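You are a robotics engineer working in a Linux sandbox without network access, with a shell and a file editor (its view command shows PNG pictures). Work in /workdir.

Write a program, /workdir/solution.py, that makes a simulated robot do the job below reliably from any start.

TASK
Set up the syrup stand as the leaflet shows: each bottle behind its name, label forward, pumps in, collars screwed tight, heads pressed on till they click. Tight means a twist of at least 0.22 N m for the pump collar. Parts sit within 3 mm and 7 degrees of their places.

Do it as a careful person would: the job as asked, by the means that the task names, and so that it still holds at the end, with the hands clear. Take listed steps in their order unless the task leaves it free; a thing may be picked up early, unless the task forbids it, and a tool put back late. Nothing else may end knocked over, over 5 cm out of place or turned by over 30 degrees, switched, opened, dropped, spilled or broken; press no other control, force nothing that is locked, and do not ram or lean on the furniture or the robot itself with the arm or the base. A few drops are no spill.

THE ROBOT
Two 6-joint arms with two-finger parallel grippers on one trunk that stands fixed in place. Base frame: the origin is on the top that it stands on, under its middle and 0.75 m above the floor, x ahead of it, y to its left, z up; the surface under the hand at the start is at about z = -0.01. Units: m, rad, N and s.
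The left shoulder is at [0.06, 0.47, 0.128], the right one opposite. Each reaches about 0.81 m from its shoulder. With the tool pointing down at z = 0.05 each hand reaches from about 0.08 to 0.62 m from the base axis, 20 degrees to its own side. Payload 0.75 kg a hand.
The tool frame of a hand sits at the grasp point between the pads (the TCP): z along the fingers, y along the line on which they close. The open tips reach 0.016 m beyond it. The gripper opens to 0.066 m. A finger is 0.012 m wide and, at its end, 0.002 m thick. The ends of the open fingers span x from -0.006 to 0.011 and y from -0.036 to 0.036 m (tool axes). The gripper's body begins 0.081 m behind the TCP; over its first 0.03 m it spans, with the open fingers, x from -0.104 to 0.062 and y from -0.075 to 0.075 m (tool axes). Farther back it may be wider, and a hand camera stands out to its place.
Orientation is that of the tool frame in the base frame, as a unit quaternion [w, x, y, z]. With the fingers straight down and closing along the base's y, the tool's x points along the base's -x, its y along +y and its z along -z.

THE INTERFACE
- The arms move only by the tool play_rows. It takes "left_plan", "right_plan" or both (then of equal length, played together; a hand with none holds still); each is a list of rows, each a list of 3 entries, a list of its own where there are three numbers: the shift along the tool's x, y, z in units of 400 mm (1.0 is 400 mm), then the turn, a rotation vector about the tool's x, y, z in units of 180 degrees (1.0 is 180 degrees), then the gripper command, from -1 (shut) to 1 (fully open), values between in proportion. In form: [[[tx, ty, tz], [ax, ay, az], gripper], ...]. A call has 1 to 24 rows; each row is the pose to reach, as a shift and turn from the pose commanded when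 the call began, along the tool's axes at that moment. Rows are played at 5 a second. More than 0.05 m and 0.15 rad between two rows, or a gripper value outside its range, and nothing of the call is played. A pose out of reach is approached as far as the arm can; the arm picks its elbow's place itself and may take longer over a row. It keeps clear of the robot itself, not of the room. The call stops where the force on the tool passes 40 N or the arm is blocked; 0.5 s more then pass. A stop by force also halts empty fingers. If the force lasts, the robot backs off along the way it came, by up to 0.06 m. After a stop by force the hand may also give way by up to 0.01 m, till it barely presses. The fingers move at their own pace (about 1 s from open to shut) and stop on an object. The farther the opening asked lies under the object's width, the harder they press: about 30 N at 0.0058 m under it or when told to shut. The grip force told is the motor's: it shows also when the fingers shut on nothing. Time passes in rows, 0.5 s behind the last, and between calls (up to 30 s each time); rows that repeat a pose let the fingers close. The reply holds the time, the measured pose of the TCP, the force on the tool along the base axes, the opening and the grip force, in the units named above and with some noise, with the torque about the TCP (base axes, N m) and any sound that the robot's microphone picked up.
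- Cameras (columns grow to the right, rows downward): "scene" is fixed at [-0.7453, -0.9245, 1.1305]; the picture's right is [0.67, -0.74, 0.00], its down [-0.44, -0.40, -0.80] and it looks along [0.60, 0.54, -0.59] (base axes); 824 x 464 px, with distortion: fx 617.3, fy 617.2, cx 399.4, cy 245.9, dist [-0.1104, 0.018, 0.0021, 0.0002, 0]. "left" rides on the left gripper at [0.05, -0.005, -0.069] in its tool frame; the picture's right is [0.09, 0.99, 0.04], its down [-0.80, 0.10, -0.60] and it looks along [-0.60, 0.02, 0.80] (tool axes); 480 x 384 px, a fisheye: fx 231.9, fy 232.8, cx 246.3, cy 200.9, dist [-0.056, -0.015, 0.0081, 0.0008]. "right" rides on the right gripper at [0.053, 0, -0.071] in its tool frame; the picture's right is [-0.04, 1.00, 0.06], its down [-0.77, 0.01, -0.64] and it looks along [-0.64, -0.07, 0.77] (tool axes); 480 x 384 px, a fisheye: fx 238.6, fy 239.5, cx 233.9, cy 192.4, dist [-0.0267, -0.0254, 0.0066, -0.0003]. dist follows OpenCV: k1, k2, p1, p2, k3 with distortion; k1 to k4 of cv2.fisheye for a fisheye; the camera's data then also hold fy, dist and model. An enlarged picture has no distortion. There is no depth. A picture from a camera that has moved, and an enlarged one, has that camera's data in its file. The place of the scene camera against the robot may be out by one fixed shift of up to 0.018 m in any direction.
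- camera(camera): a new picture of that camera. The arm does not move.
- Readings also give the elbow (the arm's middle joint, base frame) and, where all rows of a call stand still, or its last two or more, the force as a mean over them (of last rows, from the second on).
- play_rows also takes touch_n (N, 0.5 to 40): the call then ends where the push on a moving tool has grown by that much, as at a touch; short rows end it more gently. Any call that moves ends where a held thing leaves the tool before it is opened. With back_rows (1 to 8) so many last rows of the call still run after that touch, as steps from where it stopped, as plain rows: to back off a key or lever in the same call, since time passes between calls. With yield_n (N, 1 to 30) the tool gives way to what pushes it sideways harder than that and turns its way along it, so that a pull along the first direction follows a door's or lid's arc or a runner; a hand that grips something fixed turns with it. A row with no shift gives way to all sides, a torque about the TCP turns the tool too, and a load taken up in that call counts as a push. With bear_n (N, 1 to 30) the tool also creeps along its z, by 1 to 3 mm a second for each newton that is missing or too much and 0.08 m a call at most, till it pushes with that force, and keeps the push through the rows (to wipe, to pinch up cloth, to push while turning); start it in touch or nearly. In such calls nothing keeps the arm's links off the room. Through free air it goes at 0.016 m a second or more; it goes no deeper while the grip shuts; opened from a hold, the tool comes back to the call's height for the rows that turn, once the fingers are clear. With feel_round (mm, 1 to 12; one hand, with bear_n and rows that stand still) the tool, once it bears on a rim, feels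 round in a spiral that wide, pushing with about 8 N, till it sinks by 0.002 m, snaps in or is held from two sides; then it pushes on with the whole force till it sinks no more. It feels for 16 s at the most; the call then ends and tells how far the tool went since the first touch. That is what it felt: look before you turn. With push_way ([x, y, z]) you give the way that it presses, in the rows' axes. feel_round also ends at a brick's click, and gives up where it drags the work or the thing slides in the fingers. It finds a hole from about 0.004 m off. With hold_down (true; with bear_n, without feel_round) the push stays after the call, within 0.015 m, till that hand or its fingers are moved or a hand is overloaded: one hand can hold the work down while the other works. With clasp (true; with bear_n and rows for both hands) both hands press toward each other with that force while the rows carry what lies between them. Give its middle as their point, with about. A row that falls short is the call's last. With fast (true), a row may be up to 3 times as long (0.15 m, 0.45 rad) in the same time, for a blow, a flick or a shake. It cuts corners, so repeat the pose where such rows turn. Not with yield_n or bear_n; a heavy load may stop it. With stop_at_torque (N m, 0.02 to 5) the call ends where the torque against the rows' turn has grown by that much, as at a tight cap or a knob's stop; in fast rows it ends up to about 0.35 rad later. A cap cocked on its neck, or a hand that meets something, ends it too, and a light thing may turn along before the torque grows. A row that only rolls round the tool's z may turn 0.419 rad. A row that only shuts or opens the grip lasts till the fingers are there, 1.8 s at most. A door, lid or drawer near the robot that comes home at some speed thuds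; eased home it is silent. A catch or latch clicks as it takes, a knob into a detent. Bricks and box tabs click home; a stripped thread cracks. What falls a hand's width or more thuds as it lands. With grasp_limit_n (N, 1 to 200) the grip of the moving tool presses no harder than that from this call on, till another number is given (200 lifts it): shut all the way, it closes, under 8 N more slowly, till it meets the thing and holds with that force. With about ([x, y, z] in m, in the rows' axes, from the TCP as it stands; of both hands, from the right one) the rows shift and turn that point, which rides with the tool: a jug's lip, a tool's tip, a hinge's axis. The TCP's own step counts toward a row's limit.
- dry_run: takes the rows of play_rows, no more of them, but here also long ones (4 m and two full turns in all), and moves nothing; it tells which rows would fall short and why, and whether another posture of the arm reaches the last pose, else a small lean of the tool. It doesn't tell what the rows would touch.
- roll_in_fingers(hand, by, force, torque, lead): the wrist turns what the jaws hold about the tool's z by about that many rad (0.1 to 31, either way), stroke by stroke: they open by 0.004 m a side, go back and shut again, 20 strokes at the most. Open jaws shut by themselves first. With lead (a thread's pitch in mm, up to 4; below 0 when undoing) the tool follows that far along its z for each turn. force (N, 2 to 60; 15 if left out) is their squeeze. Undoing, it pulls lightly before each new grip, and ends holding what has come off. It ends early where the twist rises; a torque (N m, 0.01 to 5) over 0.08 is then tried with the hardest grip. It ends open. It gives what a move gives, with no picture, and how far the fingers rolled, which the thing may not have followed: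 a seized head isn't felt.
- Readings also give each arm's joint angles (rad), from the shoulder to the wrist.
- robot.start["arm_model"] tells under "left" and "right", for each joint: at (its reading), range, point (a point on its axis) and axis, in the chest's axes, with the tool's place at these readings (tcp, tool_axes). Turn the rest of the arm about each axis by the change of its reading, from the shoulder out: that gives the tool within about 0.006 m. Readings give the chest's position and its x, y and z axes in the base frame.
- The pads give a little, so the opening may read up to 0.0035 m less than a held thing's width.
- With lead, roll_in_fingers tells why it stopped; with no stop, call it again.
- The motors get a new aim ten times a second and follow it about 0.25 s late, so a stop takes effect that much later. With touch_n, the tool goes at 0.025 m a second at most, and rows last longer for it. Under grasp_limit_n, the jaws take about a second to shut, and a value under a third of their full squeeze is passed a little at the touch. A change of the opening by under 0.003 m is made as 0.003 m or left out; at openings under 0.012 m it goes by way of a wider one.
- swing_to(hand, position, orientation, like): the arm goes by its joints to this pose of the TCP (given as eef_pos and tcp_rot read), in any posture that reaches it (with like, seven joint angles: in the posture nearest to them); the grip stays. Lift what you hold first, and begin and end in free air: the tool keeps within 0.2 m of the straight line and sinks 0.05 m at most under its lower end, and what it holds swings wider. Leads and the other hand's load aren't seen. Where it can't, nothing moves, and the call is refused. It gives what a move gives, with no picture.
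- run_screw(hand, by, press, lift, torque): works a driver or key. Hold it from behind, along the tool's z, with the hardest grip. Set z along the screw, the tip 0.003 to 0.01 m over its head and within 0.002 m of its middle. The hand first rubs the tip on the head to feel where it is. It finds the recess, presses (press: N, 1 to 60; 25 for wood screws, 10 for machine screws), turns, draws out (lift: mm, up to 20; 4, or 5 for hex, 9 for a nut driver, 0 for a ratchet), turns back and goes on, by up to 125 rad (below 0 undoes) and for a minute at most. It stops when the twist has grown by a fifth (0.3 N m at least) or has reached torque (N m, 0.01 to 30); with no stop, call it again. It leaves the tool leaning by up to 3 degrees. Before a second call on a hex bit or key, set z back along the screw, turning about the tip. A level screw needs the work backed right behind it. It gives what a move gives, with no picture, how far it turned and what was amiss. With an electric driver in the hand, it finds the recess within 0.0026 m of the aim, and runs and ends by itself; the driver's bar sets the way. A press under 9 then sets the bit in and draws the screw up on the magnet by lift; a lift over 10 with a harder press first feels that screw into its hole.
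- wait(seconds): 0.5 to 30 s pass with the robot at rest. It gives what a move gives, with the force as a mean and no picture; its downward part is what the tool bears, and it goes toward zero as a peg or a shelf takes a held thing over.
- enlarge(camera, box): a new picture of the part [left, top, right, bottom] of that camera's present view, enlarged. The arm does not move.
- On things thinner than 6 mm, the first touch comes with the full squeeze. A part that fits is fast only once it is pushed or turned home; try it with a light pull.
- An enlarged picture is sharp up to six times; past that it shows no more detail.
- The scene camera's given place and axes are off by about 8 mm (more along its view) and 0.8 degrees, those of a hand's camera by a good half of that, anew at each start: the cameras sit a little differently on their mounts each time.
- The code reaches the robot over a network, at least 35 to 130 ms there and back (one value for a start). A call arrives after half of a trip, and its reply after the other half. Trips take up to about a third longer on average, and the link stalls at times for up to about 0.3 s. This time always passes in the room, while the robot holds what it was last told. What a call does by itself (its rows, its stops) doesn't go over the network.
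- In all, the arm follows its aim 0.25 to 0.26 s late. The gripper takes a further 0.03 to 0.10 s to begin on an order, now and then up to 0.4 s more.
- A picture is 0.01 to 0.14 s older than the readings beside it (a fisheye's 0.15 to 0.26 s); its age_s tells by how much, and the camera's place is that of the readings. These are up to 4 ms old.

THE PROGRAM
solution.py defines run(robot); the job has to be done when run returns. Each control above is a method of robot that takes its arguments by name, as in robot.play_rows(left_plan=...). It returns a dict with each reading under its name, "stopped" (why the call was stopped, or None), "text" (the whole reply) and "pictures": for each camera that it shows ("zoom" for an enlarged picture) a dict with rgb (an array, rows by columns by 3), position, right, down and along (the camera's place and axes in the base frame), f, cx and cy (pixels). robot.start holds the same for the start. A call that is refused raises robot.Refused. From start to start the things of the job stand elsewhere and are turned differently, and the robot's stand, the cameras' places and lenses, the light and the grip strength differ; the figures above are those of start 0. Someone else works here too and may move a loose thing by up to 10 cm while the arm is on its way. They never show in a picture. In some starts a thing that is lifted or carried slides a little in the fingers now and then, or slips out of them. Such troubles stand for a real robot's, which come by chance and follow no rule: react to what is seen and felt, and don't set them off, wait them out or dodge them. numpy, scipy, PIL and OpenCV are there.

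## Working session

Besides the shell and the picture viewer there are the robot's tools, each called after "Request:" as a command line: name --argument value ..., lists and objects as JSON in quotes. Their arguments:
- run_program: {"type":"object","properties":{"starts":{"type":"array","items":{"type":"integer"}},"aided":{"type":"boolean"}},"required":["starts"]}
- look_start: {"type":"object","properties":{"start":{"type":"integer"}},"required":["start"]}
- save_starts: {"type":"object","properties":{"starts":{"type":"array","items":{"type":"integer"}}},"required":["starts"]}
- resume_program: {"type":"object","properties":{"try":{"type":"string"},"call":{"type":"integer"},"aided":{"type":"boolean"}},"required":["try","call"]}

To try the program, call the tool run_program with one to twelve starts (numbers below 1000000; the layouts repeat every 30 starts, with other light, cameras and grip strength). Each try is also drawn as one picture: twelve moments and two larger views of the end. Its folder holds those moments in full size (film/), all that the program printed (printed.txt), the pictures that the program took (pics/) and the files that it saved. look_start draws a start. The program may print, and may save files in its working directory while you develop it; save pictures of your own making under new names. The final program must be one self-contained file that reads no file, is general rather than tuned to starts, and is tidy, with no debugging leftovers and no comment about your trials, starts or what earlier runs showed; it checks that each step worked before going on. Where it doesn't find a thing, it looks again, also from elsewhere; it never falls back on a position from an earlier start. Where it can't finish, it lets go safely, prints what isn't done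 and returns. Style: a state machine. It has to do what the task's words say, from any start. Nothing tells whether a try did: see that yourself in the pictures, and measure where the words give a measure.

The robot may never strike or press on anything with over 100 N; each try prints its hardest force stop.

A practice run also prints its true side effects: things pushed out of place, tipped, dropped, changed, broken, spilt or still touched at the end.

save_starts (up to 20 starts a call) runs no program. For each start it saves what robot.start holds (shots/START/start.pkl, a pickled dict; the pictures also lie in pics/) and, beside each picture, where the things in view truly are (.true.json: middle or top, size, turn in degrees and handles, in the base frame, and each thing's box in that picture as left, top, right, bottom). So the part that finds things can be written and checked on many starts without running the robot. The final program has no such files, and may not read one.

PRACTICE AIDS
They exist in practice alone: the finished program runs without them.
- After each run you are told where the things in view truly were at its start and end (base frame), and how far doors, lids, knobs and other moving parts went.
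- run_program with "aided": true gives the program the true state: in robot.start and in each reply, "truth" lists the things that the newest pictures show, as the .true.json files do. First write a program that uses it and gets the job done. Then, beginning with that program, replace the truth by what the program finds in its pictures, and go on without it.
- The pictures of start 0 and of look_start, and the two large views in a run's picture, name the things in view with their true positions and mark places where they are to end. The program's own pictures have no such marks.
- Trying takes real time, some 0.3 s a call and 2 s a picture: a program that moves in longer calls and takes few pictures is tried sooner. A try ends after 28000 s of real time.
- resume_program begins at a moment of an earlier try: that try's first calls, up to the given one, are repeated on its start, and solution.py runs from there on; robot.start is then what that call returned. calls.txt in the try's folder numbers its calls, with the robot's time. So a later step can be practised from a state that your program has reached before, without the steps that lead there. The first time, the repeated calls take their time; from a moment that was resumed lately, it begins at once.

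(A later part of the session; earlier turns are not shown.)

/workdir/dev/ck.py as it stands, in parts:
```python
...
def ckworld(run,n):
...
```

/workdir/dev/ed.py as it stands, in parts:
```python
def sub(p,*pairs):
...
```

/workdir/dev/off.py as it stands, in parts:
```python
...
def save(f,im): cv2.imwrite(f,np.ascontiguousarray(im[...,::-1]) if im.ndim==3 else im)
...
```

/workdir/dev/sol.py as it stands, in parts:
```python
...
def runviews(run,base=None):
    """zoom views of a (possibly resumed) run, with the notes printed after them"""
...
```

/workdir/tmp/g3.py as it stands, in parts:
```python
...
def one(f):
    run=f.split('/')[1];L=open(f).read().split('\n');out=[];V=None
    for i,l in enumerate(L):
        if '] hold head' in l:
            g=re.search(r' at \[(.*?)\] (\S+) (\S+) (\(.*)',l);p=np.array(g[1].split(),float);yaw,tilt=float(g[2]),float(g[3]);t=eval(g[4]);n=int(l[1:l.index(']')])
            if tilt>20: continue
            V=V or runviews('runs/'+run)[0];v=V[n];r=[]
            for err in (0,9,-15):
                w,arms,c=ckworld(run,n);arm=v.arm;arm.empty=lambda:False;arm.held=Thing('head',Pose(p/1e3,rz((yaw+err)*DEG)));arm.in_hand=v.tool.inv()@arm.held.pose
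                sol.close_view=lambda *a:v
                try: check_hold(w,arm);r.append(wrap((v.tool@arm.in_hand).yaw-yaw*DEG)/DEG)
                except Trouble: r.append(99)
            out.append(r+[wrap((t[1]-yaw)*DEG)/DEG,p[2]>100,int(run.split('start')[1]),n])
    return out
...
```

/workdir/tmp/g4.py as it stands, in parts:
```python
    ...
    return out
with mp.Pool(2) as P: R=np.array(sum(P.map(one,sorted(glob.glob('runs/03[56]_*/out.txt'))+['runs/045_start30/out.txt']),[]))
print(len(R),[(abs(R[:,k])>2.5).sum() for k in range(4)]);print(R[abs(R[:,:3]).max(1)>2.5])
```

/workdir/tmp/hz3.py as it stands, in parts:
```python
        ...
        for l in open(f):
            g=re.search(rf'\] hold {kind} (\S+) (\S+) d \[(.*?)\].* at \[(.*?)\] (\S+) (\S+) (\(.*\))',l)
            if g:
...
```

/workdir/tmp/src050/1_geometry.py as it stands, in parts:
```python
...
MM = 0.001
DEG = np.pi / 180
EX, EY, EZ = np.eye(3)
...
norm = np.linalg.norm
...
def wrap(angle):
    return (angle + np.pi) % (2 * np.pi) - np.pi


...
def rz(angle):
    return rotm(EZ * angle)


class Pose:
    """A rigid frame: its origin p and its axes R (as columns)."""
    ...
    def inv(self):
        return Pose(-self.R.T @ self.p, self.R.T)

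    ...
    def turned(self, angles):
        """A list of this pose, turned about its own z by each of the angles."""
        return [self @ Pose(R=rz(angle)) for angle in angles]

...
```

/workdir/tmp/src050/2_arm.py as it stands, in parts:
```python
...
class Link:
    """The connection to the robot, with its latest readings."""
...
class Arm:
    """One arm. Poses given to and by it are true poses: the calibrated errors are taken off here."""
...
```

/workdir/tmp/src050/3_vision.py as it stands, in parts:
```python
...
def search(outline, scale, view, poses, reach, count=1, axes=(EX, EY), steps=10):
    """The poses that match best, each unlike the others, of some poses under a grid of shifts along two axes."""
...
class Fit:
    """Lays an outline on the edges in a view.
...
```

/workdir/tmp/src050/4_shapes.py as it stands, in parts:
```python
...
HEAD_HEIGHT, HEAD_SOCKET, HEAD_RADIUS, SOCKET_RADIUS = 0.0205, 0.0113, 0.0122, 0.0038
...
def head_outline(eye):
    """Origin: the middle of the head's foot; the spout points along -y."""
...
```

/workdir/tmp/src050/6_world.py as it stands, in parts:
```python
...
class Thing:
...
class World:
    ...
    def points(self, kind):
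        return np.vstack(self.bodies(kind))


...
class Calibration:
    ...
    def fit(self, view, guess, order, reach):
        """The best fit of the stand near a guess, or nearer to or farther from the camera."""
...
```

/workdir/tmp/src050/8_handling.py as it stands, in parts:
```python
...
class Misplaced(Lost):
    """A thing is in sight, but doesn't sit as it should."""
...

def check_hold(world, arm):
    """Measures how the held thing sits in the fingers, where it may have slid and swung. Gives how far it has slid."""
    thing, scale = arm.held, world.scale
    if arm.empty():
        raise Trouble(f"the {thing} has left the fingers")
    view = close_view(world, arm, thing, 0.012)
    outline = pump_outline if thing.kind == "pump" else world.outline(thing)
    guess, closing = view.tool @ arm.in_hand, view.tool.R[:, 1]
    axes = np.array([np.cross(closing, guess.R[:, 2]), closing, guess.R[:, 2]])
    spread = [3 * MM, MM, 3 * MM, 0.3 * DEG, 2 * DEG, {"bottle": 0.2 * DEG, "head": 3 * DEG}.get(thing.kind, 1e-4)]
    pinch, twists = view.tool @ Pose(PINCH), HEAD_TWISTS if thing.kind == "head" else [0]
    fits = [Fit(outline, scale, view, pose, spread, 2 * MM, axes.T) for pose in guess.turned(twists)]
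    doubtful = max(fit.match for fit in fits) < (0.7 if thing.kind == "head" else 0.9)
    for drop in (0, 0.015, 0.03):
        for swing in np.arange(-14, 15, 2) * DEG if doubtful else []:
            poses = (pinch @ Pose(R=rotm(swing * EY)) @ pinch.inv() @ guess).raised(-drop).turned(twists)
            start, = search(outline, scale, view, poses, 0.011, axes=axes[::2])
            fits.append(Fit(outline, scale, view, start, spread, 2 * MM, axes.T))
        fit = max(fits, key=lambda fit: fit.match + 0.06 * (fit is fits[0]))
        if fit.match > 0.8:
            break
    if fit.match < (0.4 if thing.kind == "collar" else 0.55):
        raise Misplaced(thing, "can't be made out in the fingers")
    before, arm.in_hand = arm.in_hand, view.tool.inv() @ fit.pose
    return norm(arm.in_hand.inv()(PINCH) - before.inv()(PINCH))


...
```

View /workdir/tmp/a.png

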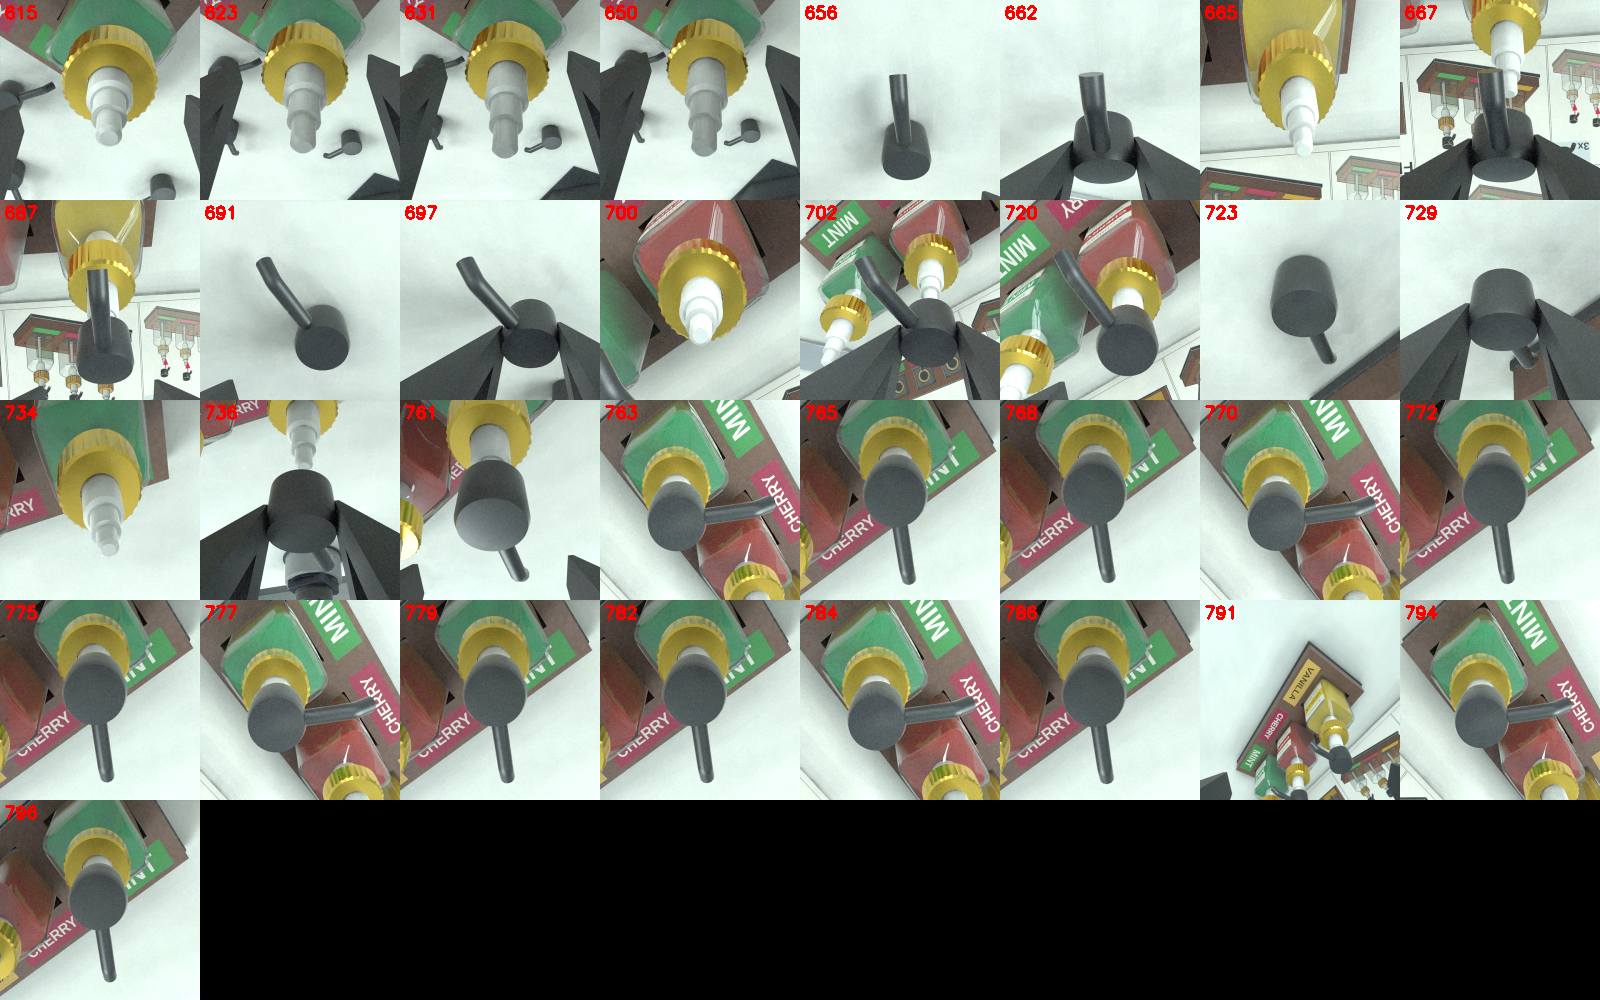

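```bash
cd /workdir; ls runs/050_start158/pics | sed -n '1,6p'; cat > tmp/w3.py <<'E'
import sys,glob,json,numpy as np
r=sys.argv[1]
C=[l.split() for l in open(f'runs/{r}/calls.txt')];P=[int(c[0]) for c in C if c[3] in('camera','enlarge')]
F=sorted(glob.glob(f'runs/{r}/pics/*.png'),key=lambda f:int(f.split('/')[-1].split('_')[0]))[-len(P):]
for n in map(int,sys.argv[2:]):
    f=F[P.index(n)];j=json.load(open(f[:-4]+'.json'));print(n,f.split('/')[-1],round(np.degrees(np.arctan2(j['right'][1],j['right'][0])),1),{k:j[k] for k in j if k in('position','f')})
E
python3 tmp/w3.py 050_start158 723 729 734 736 761; cat src/3_vision.py | sed -n '1,260p'
```

```text
000_left.json
000_left.png
000_right.json
000_right.png
000_scene.json
000_scene.png
723 781_zoom.png 29.1 {'position': [0.2054, -0.0616, 0.1015], 'f': 761.8}
729 787_zoom.png 28.8 {'position': [0.2072, -0.0598, 0.0895], 'f': 677.0}
734 792_zoom.png -116.1 {'position': [0.4077, -0.1892, 0.2542], 'f': 769.9}
736 794_zoom.png -116.1 {'position': [0.4154, -0.2095, 0.2477], 'f': 687.5}
761 819_zoom.png -143.5 {'position': [0.3921, -0.2367, 0.2524], 'f': 839.7}
# -------------------------------------------------------------------- seeing


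def sample(image, pixels):
    """The image's values at an array of pixel places; zero outside of it."""
    shape = pixels.shape[:-1]
    flat = pixels.reshape(-1, 2).astype(np.float32)
    grid = np.vstack([flat, np.zeros((-len(flat) % 256 or 256, 2), np.float32)]).reshape(-1, 256, 2)
    values = cv2.remap(image, grid, None, cv2.INTER_LINEAR)
    return values.reshape(-1, *image.shape[2:])[:len(flat)].reshape(shape + image.shape[2:])


def project(lens, points):
    """Pixel places of points that are given in the camera's frame."""
    x, y, z = np.moveaxis(points, -1, 0)
    if lens.get("model") == "fisheye":
        radius = np.hypot(x, y) + 1e-12
        angle = np.minimum(np.arctan2(radius, z), 1.5)
        scale = angle * np.polyval(np.r_[lens["dist"][::-1], 1], angle**2) / radius
    else:
        scale = 1 / np.maximum(z, 1e-3)
    return np.stack([lens["cx"] + lens["f"] * scale * x, lens["cy"] + lens.get("fy", lens["f"]) * scale * y], -1)


class View:
    """A picture from a hand's camera, with the camera's true pose."""

    def __init__(self, arm, picture):
        self.arm, self.lens = arm, picture
        self.joints = arm.camera_joints(camera_pose(picture))
        self.tool = arm.true_forward(self.joints)
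        self.camera = self.tool @ arm.mount()
        self.rgb = np.asarray(picture["rgb"], np.float32)
        self.free = np.ones(self.rgb.shape[:2], np.float32)
        if picture.get("model") == "fisheye":
            v, u = np.indices(self.free.shape)
            self.free[np.hypot(u - picture["cx"], v - picture["cy"]) > 0.98 * picture["f"]] = 0
        for piece in finger_pieces(arm.gap()):
            self.hide(self.tool(piece))

    def pixels(self, points):
        return project(self.lens, self.camera.inv()(points))

    def hide(self, body):
        """Takes what a convex body, given by its corners, covers out of use."""
        points = self.camera.inv()((body[:, None] + body[None]).reshape(-1, 3) / 2)
        points = points[unit(points)[:, 2] > 0.15]
        if len(points) > 2:
            cv2.fillConvexPoly(self.free, cv2.convexHull(project(self.lens, points).astype(np.int32)), 0)

    def shows(self, pixels):
        return sample(self.free, pixels) > 0.99

    def density(self, point):
        """Pixels to the metre at a point."""
        return norm(self.pixels(point + MM * self.camera.R[:, 0]) - self.pixels(point)) / MM

    def balanced(self):
        """The picture in shares of the table's colour."""
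        pixels = self.rgb[::3, ::3][self.free[::3, ::3] > 0]
        pixels = pixels[pixels.min(1) >= np.percentile(pixels.min(1), 45)]
        return cv2.GaussianBlur(self.rgb, (0, 0), 0.7) / (np.median(pixels, axis=0) + 1)

    def across(self, edges):
        """Pixel places of edge samples and the directions across them, from the inner side out."""
        at = self.pixels(edges[:, :3])
        along = self.pixels(edges[:, :3] + 1e-4 * edges[:, 3:6]) - at
        out = self.pixels(edges[:, :3] + 1e-4 * edges[:, 6:9]) - at
        normal = unit(along[:, ::-1] * [-1, 1])
        return at, normal * np.where((normal * out).sum(1) < 0, -1, 1)[:, None]

    def find_edges(self, edges, reach):
        """Looks across each sample for its change of colour. Gives places, directions, seen, found."""
        at, normal = self.across(edges)
        offsets = np.arange(-np.ceil(reach) - 3, np.ceil(reach) + 3.1, 0.5)
        line = at[:, None] + offsets[None, :, None] * normal[:, None]
        colours = sample(self.rgb, line)
        for side in (-1.2, 1.2):
            colours += sample(self.rgb, line + side * (normal[:, ::-1] * [-1, 1])[:, None])
        slope = 2 * gaussian_filter1d(colours, 1.8, axis=1, order=1) / (gaussian_filter1d(colours, 8, axis=1) + 24)
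        strength = edge_strength(slope, edges[:, None, 9:12])
        usable = cv2.erode(self.shows(line).astype(np.uint8), np.ones((1, 11), np.uint8), borderValue=0) > 0
        best = (strength * usable * np.exp(-0.5 * (offsets / reach) ** 2))[:, 1:-1].argmax(1) + 1
        row = np.arange(len(edges))
        before, peak, after = (strength[row, best + i] for i in (-1, 0, 1))
        offset = offsets[best] + 0.25 * np.clip((before - after) / np.minimum(before - 2 * peak + after, -1e-9), -2, 2)
        seen = usable[:, len(offsets) // 2]
        found = seen & usable[row, best] & (peak > np.maximum(0.05 * norm(edges[:, 9:12], axis=1), 0.012))
        return at + offset[:, None] * normal, normal, seen, found

    def edge_score(self, edges, shifts, blur):
        """How well the edges match the picture under each of the shifts."""
        logs = cv2.GaussianBlur(np.log(self.rgb + 8), (0, 0), blur)
        free = cv2.erode(self.free, np.ones((int(2 * blur) | 1,) * 2))[..., None]
        _, normal = self.across(edges)
        places = self.pixels(edges[:, None, :3] + shifts[None])
        slope = sum(sample(cv2.Sobel(logs, -1, 1 - i, i) * free, places) * normal[:, i, None, None] for i in (0, 1))
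        full = np.maximum(norm(edges[:, None, 9:12], axis=2), 0.2) * 1.6 / blur
        return np.clip(edge_strength(slope, edges[:, None, 9:12]) / full, -1, 1).sum(0)


def look(arm):
    return View(arm, arm.link.call("camera", camera=arm.name)["pictures"][arm.name])


def in_sight(arm, pose, point):
    return unit((pose @ arm.mount()).inv()(point))[2] > np.cos(42 * DEG)


def zoom(arm, points, margin=6):
    """An enlarged view that takes in the points."""
    size = np.array(arm.lens["rgb"].shape[1::-1])
    pixels = project(arm.lens, (arm.pose() @ arm.mount()).inv()(points))
    low = np.clip(pixels.min(0) - margin, 0, size - 40)
    high = np.clip(pixels.max(0) + margin, low + 40, size)
    reply = arm.link.call("enlarge", camera=arm.name, box=[int(value) for value in (*low, *high)])
    return View(arm, reply["pictures"]["zoom"])


def edge_strength(slope, step):
    """The slope's part along the expected step of colour; all of it where none is expected."""
    return np.where(step.any(-1), (slope * unit(step)).sum(-1), 0.8 * norm(slope, axis=-1))


def moved_edges(edges, pose, scale=1.0):
    return np.hstack([pose(scale * edges[:, :3]), edges[:, 3:6] @ pose.R.T, edges[:, 6:9] @ pose.R.T, edges[:, 9:]])


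def placed_edges(outline, pose, scale, view):
    """The edges of an outline that face the camera, in the base frame."""
    return moved_edges(outline(pose.inv()(view.camera.p) / scale), pose, scale)


def search(outline, scale, view, poses, reach, count=1, axes=(EX, EY), steps=10):
    """The poses that match best, each unlike the others, of some poses under a grid of shifts along two axes."""
    line = np.linspace(-reach, reach, 2 * steps + 1)
    shifts = np.array([a * axes[0] + b * axes[1] for a in line for b in line if np.hypot(a, b) <= reach * 1.05])
    blur = max(1.2, 0.6 * view.density(placed_edges(outline, poses[0], scale, view)[:, :3].mean(0)) * reach / steps)
    scores = np.array([view.edge_score(placed_edges(outline, pose, scale, view), shifts, blur) for pose in poses])
    found = []
    for _ in range(count):
        pose, shift = np.unravel_index(scores.argmax(), scores.shape)
        found.append(poses[pose].moved(shifts[shift]))
        scores[:, norm(shifts - shifts[shift], axis=1) < 1.5 * reach / steps] = -np.inf
    return found


class Fit:
    """Lays an outline on the edges in a view.

    spread: how far the pose may stray from the guess, along and about the axes. Results: pose, match (the
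    share of the visible outline that lies on edges), support (their count) and information.
    """

    def __init__(self, outline, scale, view, guess, spread, reach=3 * MM, axes=(EX, EY, EZ)):
        self.pose = guess
        root = np.kron(np.eye(2), axes) / spread
        prior = root @ root.T
        for share in (1, 0.7, 0.45, 0.3, 0.2, 0.2):
            edges = placed_edges(outline, self.pose, scale, view)
            pixels = max(2.5, max(share * reach, 0.55 * MM) * view.density(edges[:, :3].mean(0)))
            at, normal, seen, found = view.find_edges(edges, pixels)
            points, tolerance = self.pose.inv()(edges[found, :3]), pixels / 4
            for _ in range(3):
                miss, J = self.misses(view, points, at[found], normal[found])
                weight = 1 / (tolerance**2 + miss**2) / (1 + (miss / (3 * tolerance)) ** 2)
                self.information = J.T @ (J * weight[:, None])
                step = np.linalg.solve(self.information + prior, J.T @ (miss * weight) + prior @ self.pose.to(guess))
                self.pose = self.pose.moved(step[:3], step[3:])
        self.support = int((abs(miss) < 1.8 * tolerance).sum())
        self.match = self.support / max(seen.sum(), 30)

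    def misses(self, view, points, at, normal):
        """How far (pixels) the outline's points lie from their edges, and how that changes with the pose."""
        points = self.pose(points)
        here = view.pixels(points)
        slope = np.stack([((view.pixels(points + 1e-5 * axis) - here) * normal).sum(1) / 1e-5 for axis in np.eye(3)], 1)
        return ((at - here) * normal).sum(1), np.hstack([slope, np.cross(points - self.pose.p, slope)])


def soft(value, start, end):
    """A ramp from 0 at start to 1 at end."""
    return np.clip((value - start) / (end - start), 0, 1).astype(np.float32)


def grain(balanced):
    """The edges of a picture as complex numbers: near 1 in size where there is one, at twice the angle across it."""
    logs = np.log(balanced + 0.06)
    down, right = np.gradient(2 * logs - logs.mean(-1, keepdims=True), axis=(0, 1))
    squares = ((down + 1j * right) ** 2).mean(-1)
    return squares / (abs(squares) + 1e-4)


def hues(balanced):
    """How much each pixel looks like each flavour's colour, gold, black or pale; its lightness and grain."""
    red, green, blue = np.moveaxis(np.log(balanced + 0.06), -1, 0)
    lightness = balanced.max(-1)
    return {"vanilla": soft(green - blue, 0.2, 0.45) * soft(red - green, -0.25, -0.1) * soft(red - green, 0.5, 0.35)
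            * soft(green - blue - (red - green), 0.05, 0.25),
            "cherry": soft(red - green, 0.25, 0.55) * soft(red - green - (green - blue), 0.1, 0.35),
            "mint": soft(green - red, 0.18, 0.42) * soft(green - blue, 0.05, 0.2),
            "gold": soft(green - blue, 0.15, 0.4) * soft(green - blue - (red - green), 0, 0.15),
            "black": soft(lightness, 0.62, 0.38) * soft(red - blue, 0.5, 0.3),
            "pale": soft(balanced.min(-1), 0.4, 0.65) * soft(np.ptp([red, green, blue], axis=0), 0.4, 0.2),
            "light": lightness.astype(np.float32),
            "grain": grain(balanced)}


class Chart:
    """A level grid over the table, on which views are laid."""

    def __init__(self, views, low=(-0.1, -0.62), high=(0.72, 0.55), cell=2 * MM):
        self.low, self.cell = np.array(low), cell
        self.xy = np.stack(np.meshgrid(*(np.arange(a, b, cell) for a, b in zip(low, high)), indexing="ij"), -1)
        self.views, self.layers = [(view, view.balanced()) for view in views], {}
        self.likely = np.ones(self.xy.shape[:2])

    def layer(self, hue, height):
        """A hue in the mean of the views at one height: what truly lies that high comes out sharp."""
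        if height not in self.layers:
            points = np.dstack([self.xy, np.full(self.xy.shape[:2], height)])
            total = weights = 0.002
            for view, colours in self.views:
                pixels = view.pixels(points)
                weight = (view.shows(pixels) * unit(view.camera.p - points)[..., 2] ** 4)[..., None]
                total, weights = total + weight * sample(colours, pixels), weights + weight
            self.layers[height] = hues(total / weights)
        return self.layers[height][hue]

    def around(self, layer, inner, outer):
        """The mean of a layer over a ring around each cell."""
        radii = self.cell * norm(np.indices((41, 41)) - 20, axis=0)
        kernel = ((radii >= inner) & (radii <= outer)).astype(np.float32)
        return cv2.filter2D(layer, -1, kernel / kernel.sum())

    def along(self, layer, yaw, ahead, aside):
        """The mean of a layer over a rectangle, given by two ranges, that is turned about each cell."""
        reach = int(np.hypot(abs(np.array(ahead)).max(), abs(np.array(aside)).max()) / self.cell) + 1
        x, y = np.tensordot(rz(-yaw)[:2, :2], self.cell * (np.indices((2 * reach + 1,) * 2) - reach), 1)
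        kernel = ((x >= ahead[0]) & (x <= ahead[1]) & (y >= aside[0]) & (y <= aside[1])).astype(np.float32)
        return cv2.filter2D(layer, -1, kernel / kernel.sum())

    def beside(self, layer, offset):
        """The value of a layer at an offset from each cell."""
        return cv2.warpAffine(layer, np.c_[np.eye(2), -offset[1::-1] / self.cell], layer.shape[::-1])

    def traced(self, layer, edges):
        """How well a layer of grain runs along some edge samples that are laid about each cell."""
        cells = np.rint(edges[:, :2] / self.cell).astype(int)
        kernel = np.zeros(2 * abs(cells).max(0) + 1, complex)
        np.add.at(kernel, tuple((cells + abs(cells).max(0)).T), (edges[:, 6] + 1j * edges[:, 7]) ** 2 / len(edges))
        match = sum(cv2.filter2D(part(layer), -1, part(kernel)) for part in (np.real, np.imag))
        return cv2.dilate(np.maximum(match, 0), np.ones((3, 3)))

    def peaks(self, score, least, apart=0.025):
        """The scores and places of the peaks, the highest first."""
        score, found = score * self.likely, []
        while score.max() > least and len(found) < 10:
            found.append((score.max(), self.xy.reshape(-1, 2)[score.argmax()]))
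            score[norm(self.xy - found[-1][1], axis=2) < apart] = least
```

```bash
cd /workdir; grep -n "def head_outline" -B12 -A32 src/4_shapes.py; grep -n "def measure" -A40 src/*.py | cut -d- -f3- | head -70; grep -n "def close_view" -A14 src/*.py | cut -d- -f3-; cat dev/ck.py
```

```text
215-    openings = [(ring(COLLAR_HOLE, COLLAR_HEIGHT, ANY_STEP), over > 0.2),
216-                (ring(COLLAR_MOUTH, 0, ANY_STEP), over < -0.2),
217-                (ring(COLLAR_HOLE, COLLAR_ROOF + MM, -step), over < -0.8)]
218-    profile = np.array([(COLLAR_RADIUS, 0), (COLLAR_RADIUS - 0.3 * MM, COLLAR_HEIGHT - 0.3 * MM)])
219-    return np.vstack([drum(profile, eye, step)] + [edges for edges, seen in openings if seen])
220-
221-
222-def fitted_collar_outline(eye):
223-    edges = drum(COLLAR_PROFILE, eye, ANY_STEP)
224-    return edges[~covered(edges[:, :3] + COLLAR_SEAT * EZ, eye, PUMP_PROFILE[6:] + [MM, 0])]
225-
226-
227:def head_outline(eye):
228-    """Origin: the middle of the head's foot; the spout points along -y."""
229-    step = np.full(3, 0.6)
230-    body = drum(HEAD_PROFILE, eye, step)
231-    spout = np.vstack([flanks(start, end, SPOUT_RADIUS, eye, step, 0.002) for start, end in zip(SPOUT, SPOUT[1:])])
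232-    from_spout = norm(np.cross(unit(body[:, None, :3] - eye), np.linspace(*SPOUT[:2], 12) - eye), axis=2).min(1)
233-    profile = np.array([(HEAD_RADIUS + MM, 0), (HEAD_RADIUS + MM, HEAD_HEIGHT)])
234-    lost = covered(spout[:, :3], eye, profile) | covered(spout[:, :3], eye, profile, -1)
235-    return np.vstack([body[from_spout > 1.6 * SPOUT_RADIUS], spout[~lost]])
236-
237-
238-def fallen_head_outline(eye):
239-    """Seen from below, the foot and its socket stand out, while the side mirrors the table."""
240-    edges, step = head_outline(eye), np.full(3, 0.4)
241-    if unit(eye)[2] > -0.7:
242-        return edges
243-    spout = edges[norm(edges[:, :2], axis=1) > HEAD_RADIUS]
244-    return np.vstack([spout, ring(HEAD_PROFILE[1, 0], 0, step), ring(SOCKET_RADIUS, 0, step, 16)])
245-
246-
247-def post(radius, low, high, half=(0, 0), middle=(0, 0)):
248-    """An upright solid with a rounded rectangle for its section: middle, half sizes, rounding."""
249-    return np.r_[middle, (low + high) / 2, half, (high - low) / 2, radius]
250-
251-
252-SOLIDS = {
253-    "stand": [post(0, -STAND_HEIGHT, 0, np.divide(STAND_TOP, 2))],
254-    "holder": [post(0, 0, HOLDER_HEIGHT, np.divide(HOLDER_TOP, 2)), post(0, 0, 0.004, np.divide(HOLDER_FOOT, 2))],
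255-    "bottle": [post(0.0098, 0, 0.09, (0.015, 0.015)), post(0.021, 0.09, 0.099),
256-               post(NECK_RADIUS, 0.099, BOTTLE_HEIGHT)],
257-    "pump": [post(0.0034, 0, 0.065), post(0.0092, 0.065, PUMP_SEAT), post(FLANGE_RADIUS, PUMP_SEAT, 0.105),
258-             post(0.0076, 0.105, 0.125), post(0.0052, 0.125, PUMP_HEIGHT)],
259-    "collar": [post(COLLAR_RADIUS, 0, COLLAR_HEIGHT)],
src/7_finding.py:13:def measure(world, thing, view, reach, turn=8 * DEG, tilt=0.3 * DEG):
    """Corrects the pose of a thing that is about where it is thought to be. Gives its match, 0 if it isn't there."""
    outline, turn = world.outline(thing), 0 if thing.kind in ROUND and thing.tipped != 1 else turn
    poses = thing.resting.swivelled(np.linspace(-turn, turn, 2 * int(turn / (4 * DEG)) + 1), world.middle(thing.kind))
    spread = [0.01, 0.01, (0.1 if thing.tipped and thing.kind == "bottle" else 3) * MM, tilt, tilt, turn + 1e-4]
    guesses = [thing.resting] + search(outline, world.scale, view, poses, reach, 3, steps=14)
    fits = [Fit(outline, world.scale, view, guess, spread, 1.5 * MM) for guess in guesses]
    fit = max(fits, key=lambda fit: fit.match)
    again = thing in world.things and thing is not world.stand and fit.match > LEAST_MATCH_AGAIN
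    if (again or fit.match > LEAST_MATCH[thing.kind]) and abs(fit.pose.p[2] - thing.pose.p[2]) < 0.008:
        world.shift(thing, fit.pose)
        return fit.match
    return 0.0


def label_contrasts(world, bottle, view):
    """For each face that the view shows, by its quarter turns, how much it has of the label's bands."""
    contrasts = {}
    heights = [np.linspace(low, high, 11)[2:-2] for low, high in zip(LABEL_BANDS, LABEL_BANDS[1:])]
    bands = np.array([[(x, -BOTTLE_HALF, z) for x in np.linspace(-0.01, 0.01, 9) for z in band] for band in heights])
    for quarter in range(4):
        pose = bottle.pose @ Pose(R=rz(quarter * np.pi / 2))
        points = pose(world.scale * bands)
        pixels = view.pixels(points)
        if unit(view.camera.p - points.mean((0, 1))) @ pose.R[:, 1] < -0.17 and view.shows(pixels).mean() > 0.9:
            low, middle, high = np.log(sample(view.rgb, pixels).min(-1) + 8)
            contrasts[quarter] = min(np.median(low), np.median(high)) - np.percentile(middle, 25)
    return contrasts


def look_round(world, arms, thing):
    """Brings a camera to one side of a thing after another. Yields the arm each time."""
    point = thing.pose(world.scale * (MIDDLE if thing.tipped else EYE_CATCH).get(thing.kind, 0.01) * EZ)
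    slants = np.array([36, 30] if thing.kind == "bottle" and not thing.tipped else [18, 28, 8]) * DEG
    arm = min(arms, key=lambda arm: (bool(arm.held), norm(point - arm.shoulder)))
    make_room(world, arms, arm)
    out, seen = heading(point - arm.shoulder), []
    sides = list(out + np.array([0, 30, -30, 60, -60, 90, -90, 120, -120, 150, -150]) * DEG)
    while sides:
        side = max(sides, key=lambda side: min([abs(wrap(side - other)) for other in seen] + [80 * DEG]))
        sides.remove(side)
src/6_world.py:247:def close_view(world, arm, thing, reach):
    """An enlarged view of a thing, without what stands before it."""
    points = world.points(thing.kind)
    if thing.kind == "pump" and thing is not arm.held and not thing.tipped:
        points[:, 2] = np.maximum(points[:, 2], world.scale * (COLLAR_SEAT if thing.slot is not None else PUMP_SEAT))
    if arm.held:
        arm.held.pose = arm.pose() @ arm.in_hand
    outward = unit((points - world.middle(thing.kind)) @ thing.pose.R.T * [1, 1, 0])
    view = zoom(arm, thing.pose(points) + reach * (outward - (points[:, 2:] < MM) * (thing is arm.held) * EZ))
    distance = np.inf if thing.kind == "stand" else norm(thing.pose(points.mean(0)) - view.camera.p)
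    for other in world.things:
        if other is thing or other.kind in ("stand", "holder") or other.slot is not None and other.slot == thing.slot:
            continue
        for body in map(other.pose, world.bodies(other.kind, MM)):
            if norm(body.mean(0) - view.camera.p) < distance:
from sol import *
def ckworld(run,n):
    C=pickle.load(open(f'/workdir/runs/{run}/check.pkl','rb'));c=C[max(k for k in C if k<=n)]
    link=Link(types.SimpleNamespace(start=c['start'],Refused=Exception));arms=[Arm(link,h) for h in('left','right')];link.readings=c['read']
    w=World();w.scale,w.order=c['scale'],c['order']
    for kind,P,f,slot,done in c['things']:
        t=Thing(kind,Pose(*P),f);t.slot=slot;t.done=done;w.things.append(t)
    w.stand=w.things[0];w.places=c.get('places') or [np.array(t[1][0]) for k in C if k<=n for t in C[k]['things'] if t[3] is None]
    for a,d in zip(arms,c['arms']):
        a.errors=d['errors'];a.opening=d['opening']
        if d['held'] is not None: a.held,a.in_hand=w.things[d['held']],Pose(*d['in_hand'])
    return w,arms,c
```

```bash
cd /workdir; cat > tmp/g5.py <<'E'
import sys,re; sys.path.insert(0,'dev')
from ck import *
import sol,multiprocessing as mp
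def spout_outline(eye):
    e=head_outline(eye);return e[norm(e[:,:2],axis=1)>HEAD_RADIUS+1e-4]
def one(f):
    run=f.split('/')[1];L=open(f).read().split('\n');out=[];V=None
    for i,l in enumerate(L):
        if '] hold head' in l:
            g=re.search(r' at \[(.*?)\] (\S+) (\S+) (\(.*)',l)
            if not g: continue
            p=np.array(g[1].split(),float);yaw,tilt=float(g[2]),float(g[3]);t=eval(g[4]);n=int(l[1:l.index(']')])
            d=np.array(re.search(r' d \[(.*?)\]',l)[1].split(),float)
            if tilt>20: continue
            V=V or runviews('runs/'+run)[0];v=V[n]
            w,arms,c=ckworld(run,n);arm=v.arm;arm.empty=lambda:False;arm.held=Thing('head',Pose(p/1e3,rz((yaw)*DEG)));arm.in_hand=v.tool.inv()@arm.held.pose
            sol.close_view=lambda *a:v
            try: check_hold(w,arm)
            except Trouble: continue
            P=v.tool@arm.in_hand
            s=Fit(spout_outline,w.scale,v,P,[1e-6]*6,0).support
            wrong=max(Fit(spout_outline,w.scale,v,Q,[1e-6]*5+[2*DEG],2*MM).support for Q in P.turned(np.array([-30,-24,-18,18,24,30])*DEG))
            away=(arm.in_hand.R@-EY)[0]<0
            out.append([away,p[2]>100,s,wrong,-d[5],wrap(P.yaw-t[1]*DEG)/DEG,wrap((yaw+d[5]-t[1])*DEG)/DEG,int(run.split('start')[1]),n])
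    return out
with mp.Pool(2) as P: R=np.array(sum(P.map(one,sorted(glob.glob('runs/03[56]_*/out.txt'))+['runs/045_start30/out.txt']),[]),float)
np.save('tmp/g5.npy',R)
for away in (0,1):
  for high in (0,1):
    X=R[(R[:,0]==away)&(R[:,1]==high)];print(away,high,len(X),'support',np.percentile(X[:,2],[0,10,50,90,100]),'wrong',np.percentile(X[:,3],[50,90,100]),'dtw',np.percentile(abs(X[:,4]),[50,90,100]),'err',np.percentile(abs(X[:,5]),[50,90,100]),'before',np.percentile(abs(X[:,6]),[50,90,100]))
print(R[(abs(R[:,4])>2.5)|(abs(R[:,5])>2.5)])
E
ls runs/*/out.txt | cut -d/ -f2 | cut -c1-3 | uniq -c | tail -12; time python3 tmp/g5.py; grep -n "^SPOUT\|^HEAD_" src/*.py
```

```text
     12 033
      6 034
     12 035
     12 036
      6 037
      6 041
      1 042
      9 044
      6 045
      1 046
      8 047
      1 049
src/4_shapes.py:29:HEAD_HEIGHT, HEAD_SOCKET, HEAD_RADIUS, SOCKET_RADIUS = 0.0205, 0.0113, 0.0122, 0.0038
src/4_shapes.py:30:HEAD_PROFILE = np.array([(11.2, 0.7), (11.46, 20.5)]) * MM
src/4_shapes.py:31:SPOUT, SPOUT_RADIUS = np.array([(0, -12, 15.9), (0, -32.2, 15), (0, -39.3, 9.9)]) * MM, 0.0031
src/8_handling.py:169:HEAD_TWISTS = np.array(sorted(range(-24, 25, 6), key=abs)) * DEG/workdir/src/3_vision.py:161: RuntimeWarning: Mean of empty slice.
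  pixels = max(2.5, max(share * reach, 0.55 * MM) * view.density(edges[:, :3].mean(0)))
numpy/_core/_methods.py:136: RuntimeWarning: invalid value encountered in divide
  ret = um.true_divide(
multiprocessing.pool.RemoteTraceback: 
"""
Traceback (most recent call last):
  File "/workdir/tmp/g5.py", line 22, in one
    wrong=max(Fit(spout_outline,w.scale,v,Q,[1e-6]*5+[2*DEG],2*MM).support for Q in P.turned(np.array([-30,-24,-18,18,24,30])*DEG))
  File "/workdir/tmp/g5.py", line 22, in <genexpr>
    wrong=max(Fit(spout_outline,w.scale,v,Q,[1e-6]*5+[2*DEG],2*MM).support for Q in P.turned(np.array([-30,-24,-18,18,24,30])*DEG))
              ~~~^^^^^^^^^^^^^^^^^^^^^^^^^^^^^^^^^^^^^^^^^^^^^^^^^
  File "/workdir/src/3_vision.py", line 162, in __init__
    at, normal, seen, found = view.find_edges(edges, pixels)
                              ~~~~~~~~~~~~~~~^^^^^^^^^^^^^^^
  File "/workdir/src/3_vision.py", line 82, in find_edges
    usable = cv2.erode(self.shows(line).astype(np.uint8), np.ones((1, 11), np.uint8), borderValue=0) > 0
             ~~~~~~~~~^^^^^^^^^^^^^^^^^^^^^^^^^^^^^^^^^^^^^^^^^^^^^^^^^^^^^^^^^^^^^^^^^^^^^^^^^^^^^^
cv2.error: OpenCV(4.12.0) /io/opencv/modules/imgproc/src/morph.dispatch.cpp:1025: error: (-215:Assertion failed) !src.empty() in function 'erode'

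"""

The above exception was the direct cause of the following exception:

Traceback (most recent call last):
  File "/workdir/tmp/g5.py", line 26, in <module>
    with mp.Pool(2) as P: R=np.array(sum(P.map(one,sorted(glob.glob('runs/03[56]_*/out.txt'))+['runs/045_start30/out.txt']),[]),float)
                                         ~~~~~^^^^^^^^^^^^^^^^^^^^^^^^^^^^^^^^^^^^^^^^^^^^^^^^^^^^^^^^^^^^^^^^^^^^^^^^^^^^^
cv2.error: OpenCV(4.12.0) /io/opencv/modules/imgproc/src/morph.dispatch.cpp:1025: error: (-215:Assertion failed) !src.empty() in function 'erode'


real	0m38.585s
user	1m1.265s
sys	0m2.988s
```

```bash
cd /workdir; grep -n "\.support" src/*.py dev/hooks.py | cut -c1-170; python3 - <<'E'
import sys; sys.path.insert(0,'dev')
from ed import sub
sub('src/3_vision.py',
("""    share of the visible outline that lies on edges), support (their count) and information.
""","""    share of the visible outline that lies on edges), matched (those points), support (their count), information.
"""),
("""        self.support = int((abs(miss) < 1.8 * tolerance).sum())
""","""        self.matched = points[abs(miss) < 1.8 * tolerance] / scale
        self.support = len(self.matched)
"""))
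E
cat dev/sol.py | head -20; ./mk; sed -i 's/^def spout_outline.*/sp=lambda f:(norm(f.matched[:,:2],axis=1)>HEAD_RADIUS).sum()/; /^    e=head_outline/d; s/Fit(spout_outline,w.scale,v,P,\[1e-6\]\*6,0).support/sp(Fit(head_outline,w.scale,v,P,[1e-6]*6,0))/; s/Fit(spout_outline,w.scale,v,Q,\[1e-6\]\*5+\[2\*DEG\],2\*MM).support/sp(Fit(head_outline,w.scale,v,Q,[1e-6]*5+[3*DEG],2*MM))/' tmp/g5.py; time python3 tmp/g5.py
```

```text
src/2_arm.py:249:        self.insist(self.follow(poses) or self.support() > 13 and "it rests on something")
src/2_arm.py:289:        while height > MM and self.support() < push + 14 and pushing <= push + 4 * (self.support() < 5):
src/3_vision.py:170:        self.support = int((abs(miss) < 1.8 * tolerance).sum())
src/3_vision.py:171:        self.match = self.support / max(seen.sum(), 30)
src/6_world.py:337:        if fit.match < 0.8 or fit.support < 180:
dev/hooks.py:33:    pr('measure',thing,thing.tipped or '',bool(r),round(f.match,2),f.support,'d',(b.to(f.pose)*U6).round(1),'at',(f.pose.p*1e3).round(1),round(f.pose.yaw/
import sys,glob,pickle,json,types
sys.path[:0]=['/workdir/dev','/workdir/tmp']
from off import loadrun,loadpic,bright,save,grid,mont
for _f in sorted(glob.glob('/workdir/src/[0-9]*.py')): exec(compile(open(_f).read(),_f,'exec'))
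np.set_printoptions(suppress=True,linewidth=220,precision=2)
U6=np.repeat([1e3,1/DEG],3)
def fake(L):
    st=dict(L[0][2]);link=Link(types.SimpleNamespace(start=st,Refused=Exception))
    return link,{h:Arm(link,h) for h in('left','right')}
def lastlog(run): return pickle.load(open(run+'/log.pkl','rb'))
def mkview(link,A,p):
    link.readings=p['read']; return View(A[p['cam']],p)
def rectv(v,O,ex,ey,w,h,res,g=.01):
    a=np.arange(-w/2,w/2+1e-9,res);b=np.arange(h/2,-h/2-1e-9,-res)
    X=np.array(O)+a[None,:,None]*ex+b[:,None,None]*ey
    uv=v.pixels(X).astype(np.float32)
    im=bright(cv2.remap(v.rgb,uv[...,0],uv[...,1],cv2.INTER_CUBIC))
    return grid(im,w,h,res,g) if g else im
def sidev(v,O,w,h,res,g=.01):
    d=np.array(O)-v.camera.p; ex=unit(np.cross(d,EZ)); return rectv(v,O,ex,EZ,w,h,res,g)
2353 solution.py
0 0 72 support [11. 17. 23. 28. 30.] wrong [1. 3. 4.] dtw [0.2 0.7 1.3] err [0.51 1.01 1.38] before [0.5 1.1 7.4]
0 1 69 support [ 9.  14.8 23.  27.  30. ] wrong [ 5.  7. 10.] dtw [0.2 0.6 1.4] err [0.42 0.96 1.41] before [0.4 1.  8.2]
1 0 8 support [ 0.   5.6 10.  13.6 15. ] wrong [1.  3.6 5. ] dtw [0.25 0.67 1.3 ] err [ 0.41  6.85 20.66] before [ 0.3   7.15 21.5 ]
1 1 5 support [ 8.   8.  10.  14.4 16. ] wrong [1.  2.6 3. ] dtw [0.1  0.46 0.7 ] err [0.45 0.71 0.85] before [0.5  1.12 1.2 ]
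[[  1.     0.     0.     0.     0.1  -20.66 -21.5   30.   956.  ]]
real	0m34.438s
user	1m1.636s
sys	0m1.832s
```

```bash
cd /workdir; python3 - <<'E'
import sys; sys.path.insert(0,'dev')
from ed import sub
sub('src/8_handling.py',
("""        raise Misplaced(thing, "can't be made out in the fingers")
""","""        raise Misplaced(thing, "can't be made out in the fingers")
    if thing.kind == "head" and not shows_spout(fit):
        fit.pose = fit.pose @ Pose(R=rz(-(guess.inv() @ fit.pose).yaw))
"""),
("""def check_hold(world, arm):
""",'''def shows_spout(fit):
    """Whether so much of a head's spout is made out that it tells how the head is turned."""
    return (norm(fit.matched[:, :2], axis=1) > HEAD_RADIUS).sum() >= 15


def check_hold(world, arm):
'''))
E
./mk; python3 dev/lint.py; grep -n "def yaw" -A4 src/1_geometry.py; grep -n "def turned" -A4 src/1_geometry.py; sed -n '1,40p' dev/off.py | grep -n "def loadpic" -A8
cat > tmp/g6.py <<'E'
import sys,re; sys.path.insert(0,'dev')
from ck import *
import sol
from PIL import Image
st=pickle.load(open('shots/158/start.pkl','rb'));link=Link(types.SimpleNamespace(start=st,Refused=Exception));arm=Arm(link,'right')
E
time python3 tmp/g3.py
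```

```text
2360 solution.py
unused []
undefined []
108:    def yaw(self):
109-        return np.arctan2(self.R[1, 0] - self.R[0, 1], self.R[0, 0] + self.R[1, 1])
110-
111-    @property
112-    def tilt(self):
92:    def turned(self, angles):
93-        """A list of this pose, turned about its own z by each of the angles."""
94-        return [self @ Pose(R=rz(angle)) for angle in angles]
95-
96-    def swivelled(self, angles, point):
6:def loadpic(f):
7-    p=json.load(open(f[:-4]+'.json'))
8-    for k in ('position','right','down','along','dist'):
9-        if k in p: p[k]=np.array(p[k],float)
10-    p['rgb']=cv2.imread(f)[:,:,::-1].copy(); p['file']=f
11-    return p
12-def loadrun(d):
13-    L=pickle.load(open(glob.glob(d+'/**/log.pkl',recursive=True)[0],'rb'))
14-    fs=sorted([f for f in glob.glob(d+'/pics/*.png') if not f.split('/')[-1].startswith('000')],key=lambda f:int(f.split('/')[-1].split('_')[0]))
0 80 [np.int64(1), np.int64(15), np.int64(15)] [0.04 0.12 1.93]
1 74 [np.int64(1), np.int64(15), np.int64(15)] [0.03 0.13 2.59]
[[ -8.48  -8.43  -8.52  -8.3    0.    30.   794.  ]
 [ -7.24  -7.18  -7.29  -7.     1.    30.   799.  ]]
real	1m15.957s
user	1m53.994s
sys	0m5.980s
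```

```bash
cd /workdir; ./mk; python3 dev/lint.py; grep -n "shows_spout" -A2 solution.py; rm -rf tmp/src051; cp -r src tmp/src051; cp solution.py tmp/final_051.py; ls runs | tail -2
```

```text
2360 solution.py
unused []
undefined []
1851:def shows_spout(fit):
1852-    """Whether so much of a head's spout is made out that it tells how the head is turned."""
1853-    return (norm(fit.matched[:, :2], axis=1) > HEAD_RADIUS).sum() >= 15
--
1879:    if thing.kind == "head" and not shows_spout(fit):
1880-        fit.pose = fit.pose @ Pose(R=rz(-(guess.inv() @ fit.pose).yaw))
1881-    before, arm.in_hand = arm.in_hand, view.tool.inv() @ fit.pose
050_start164
050_start165
```

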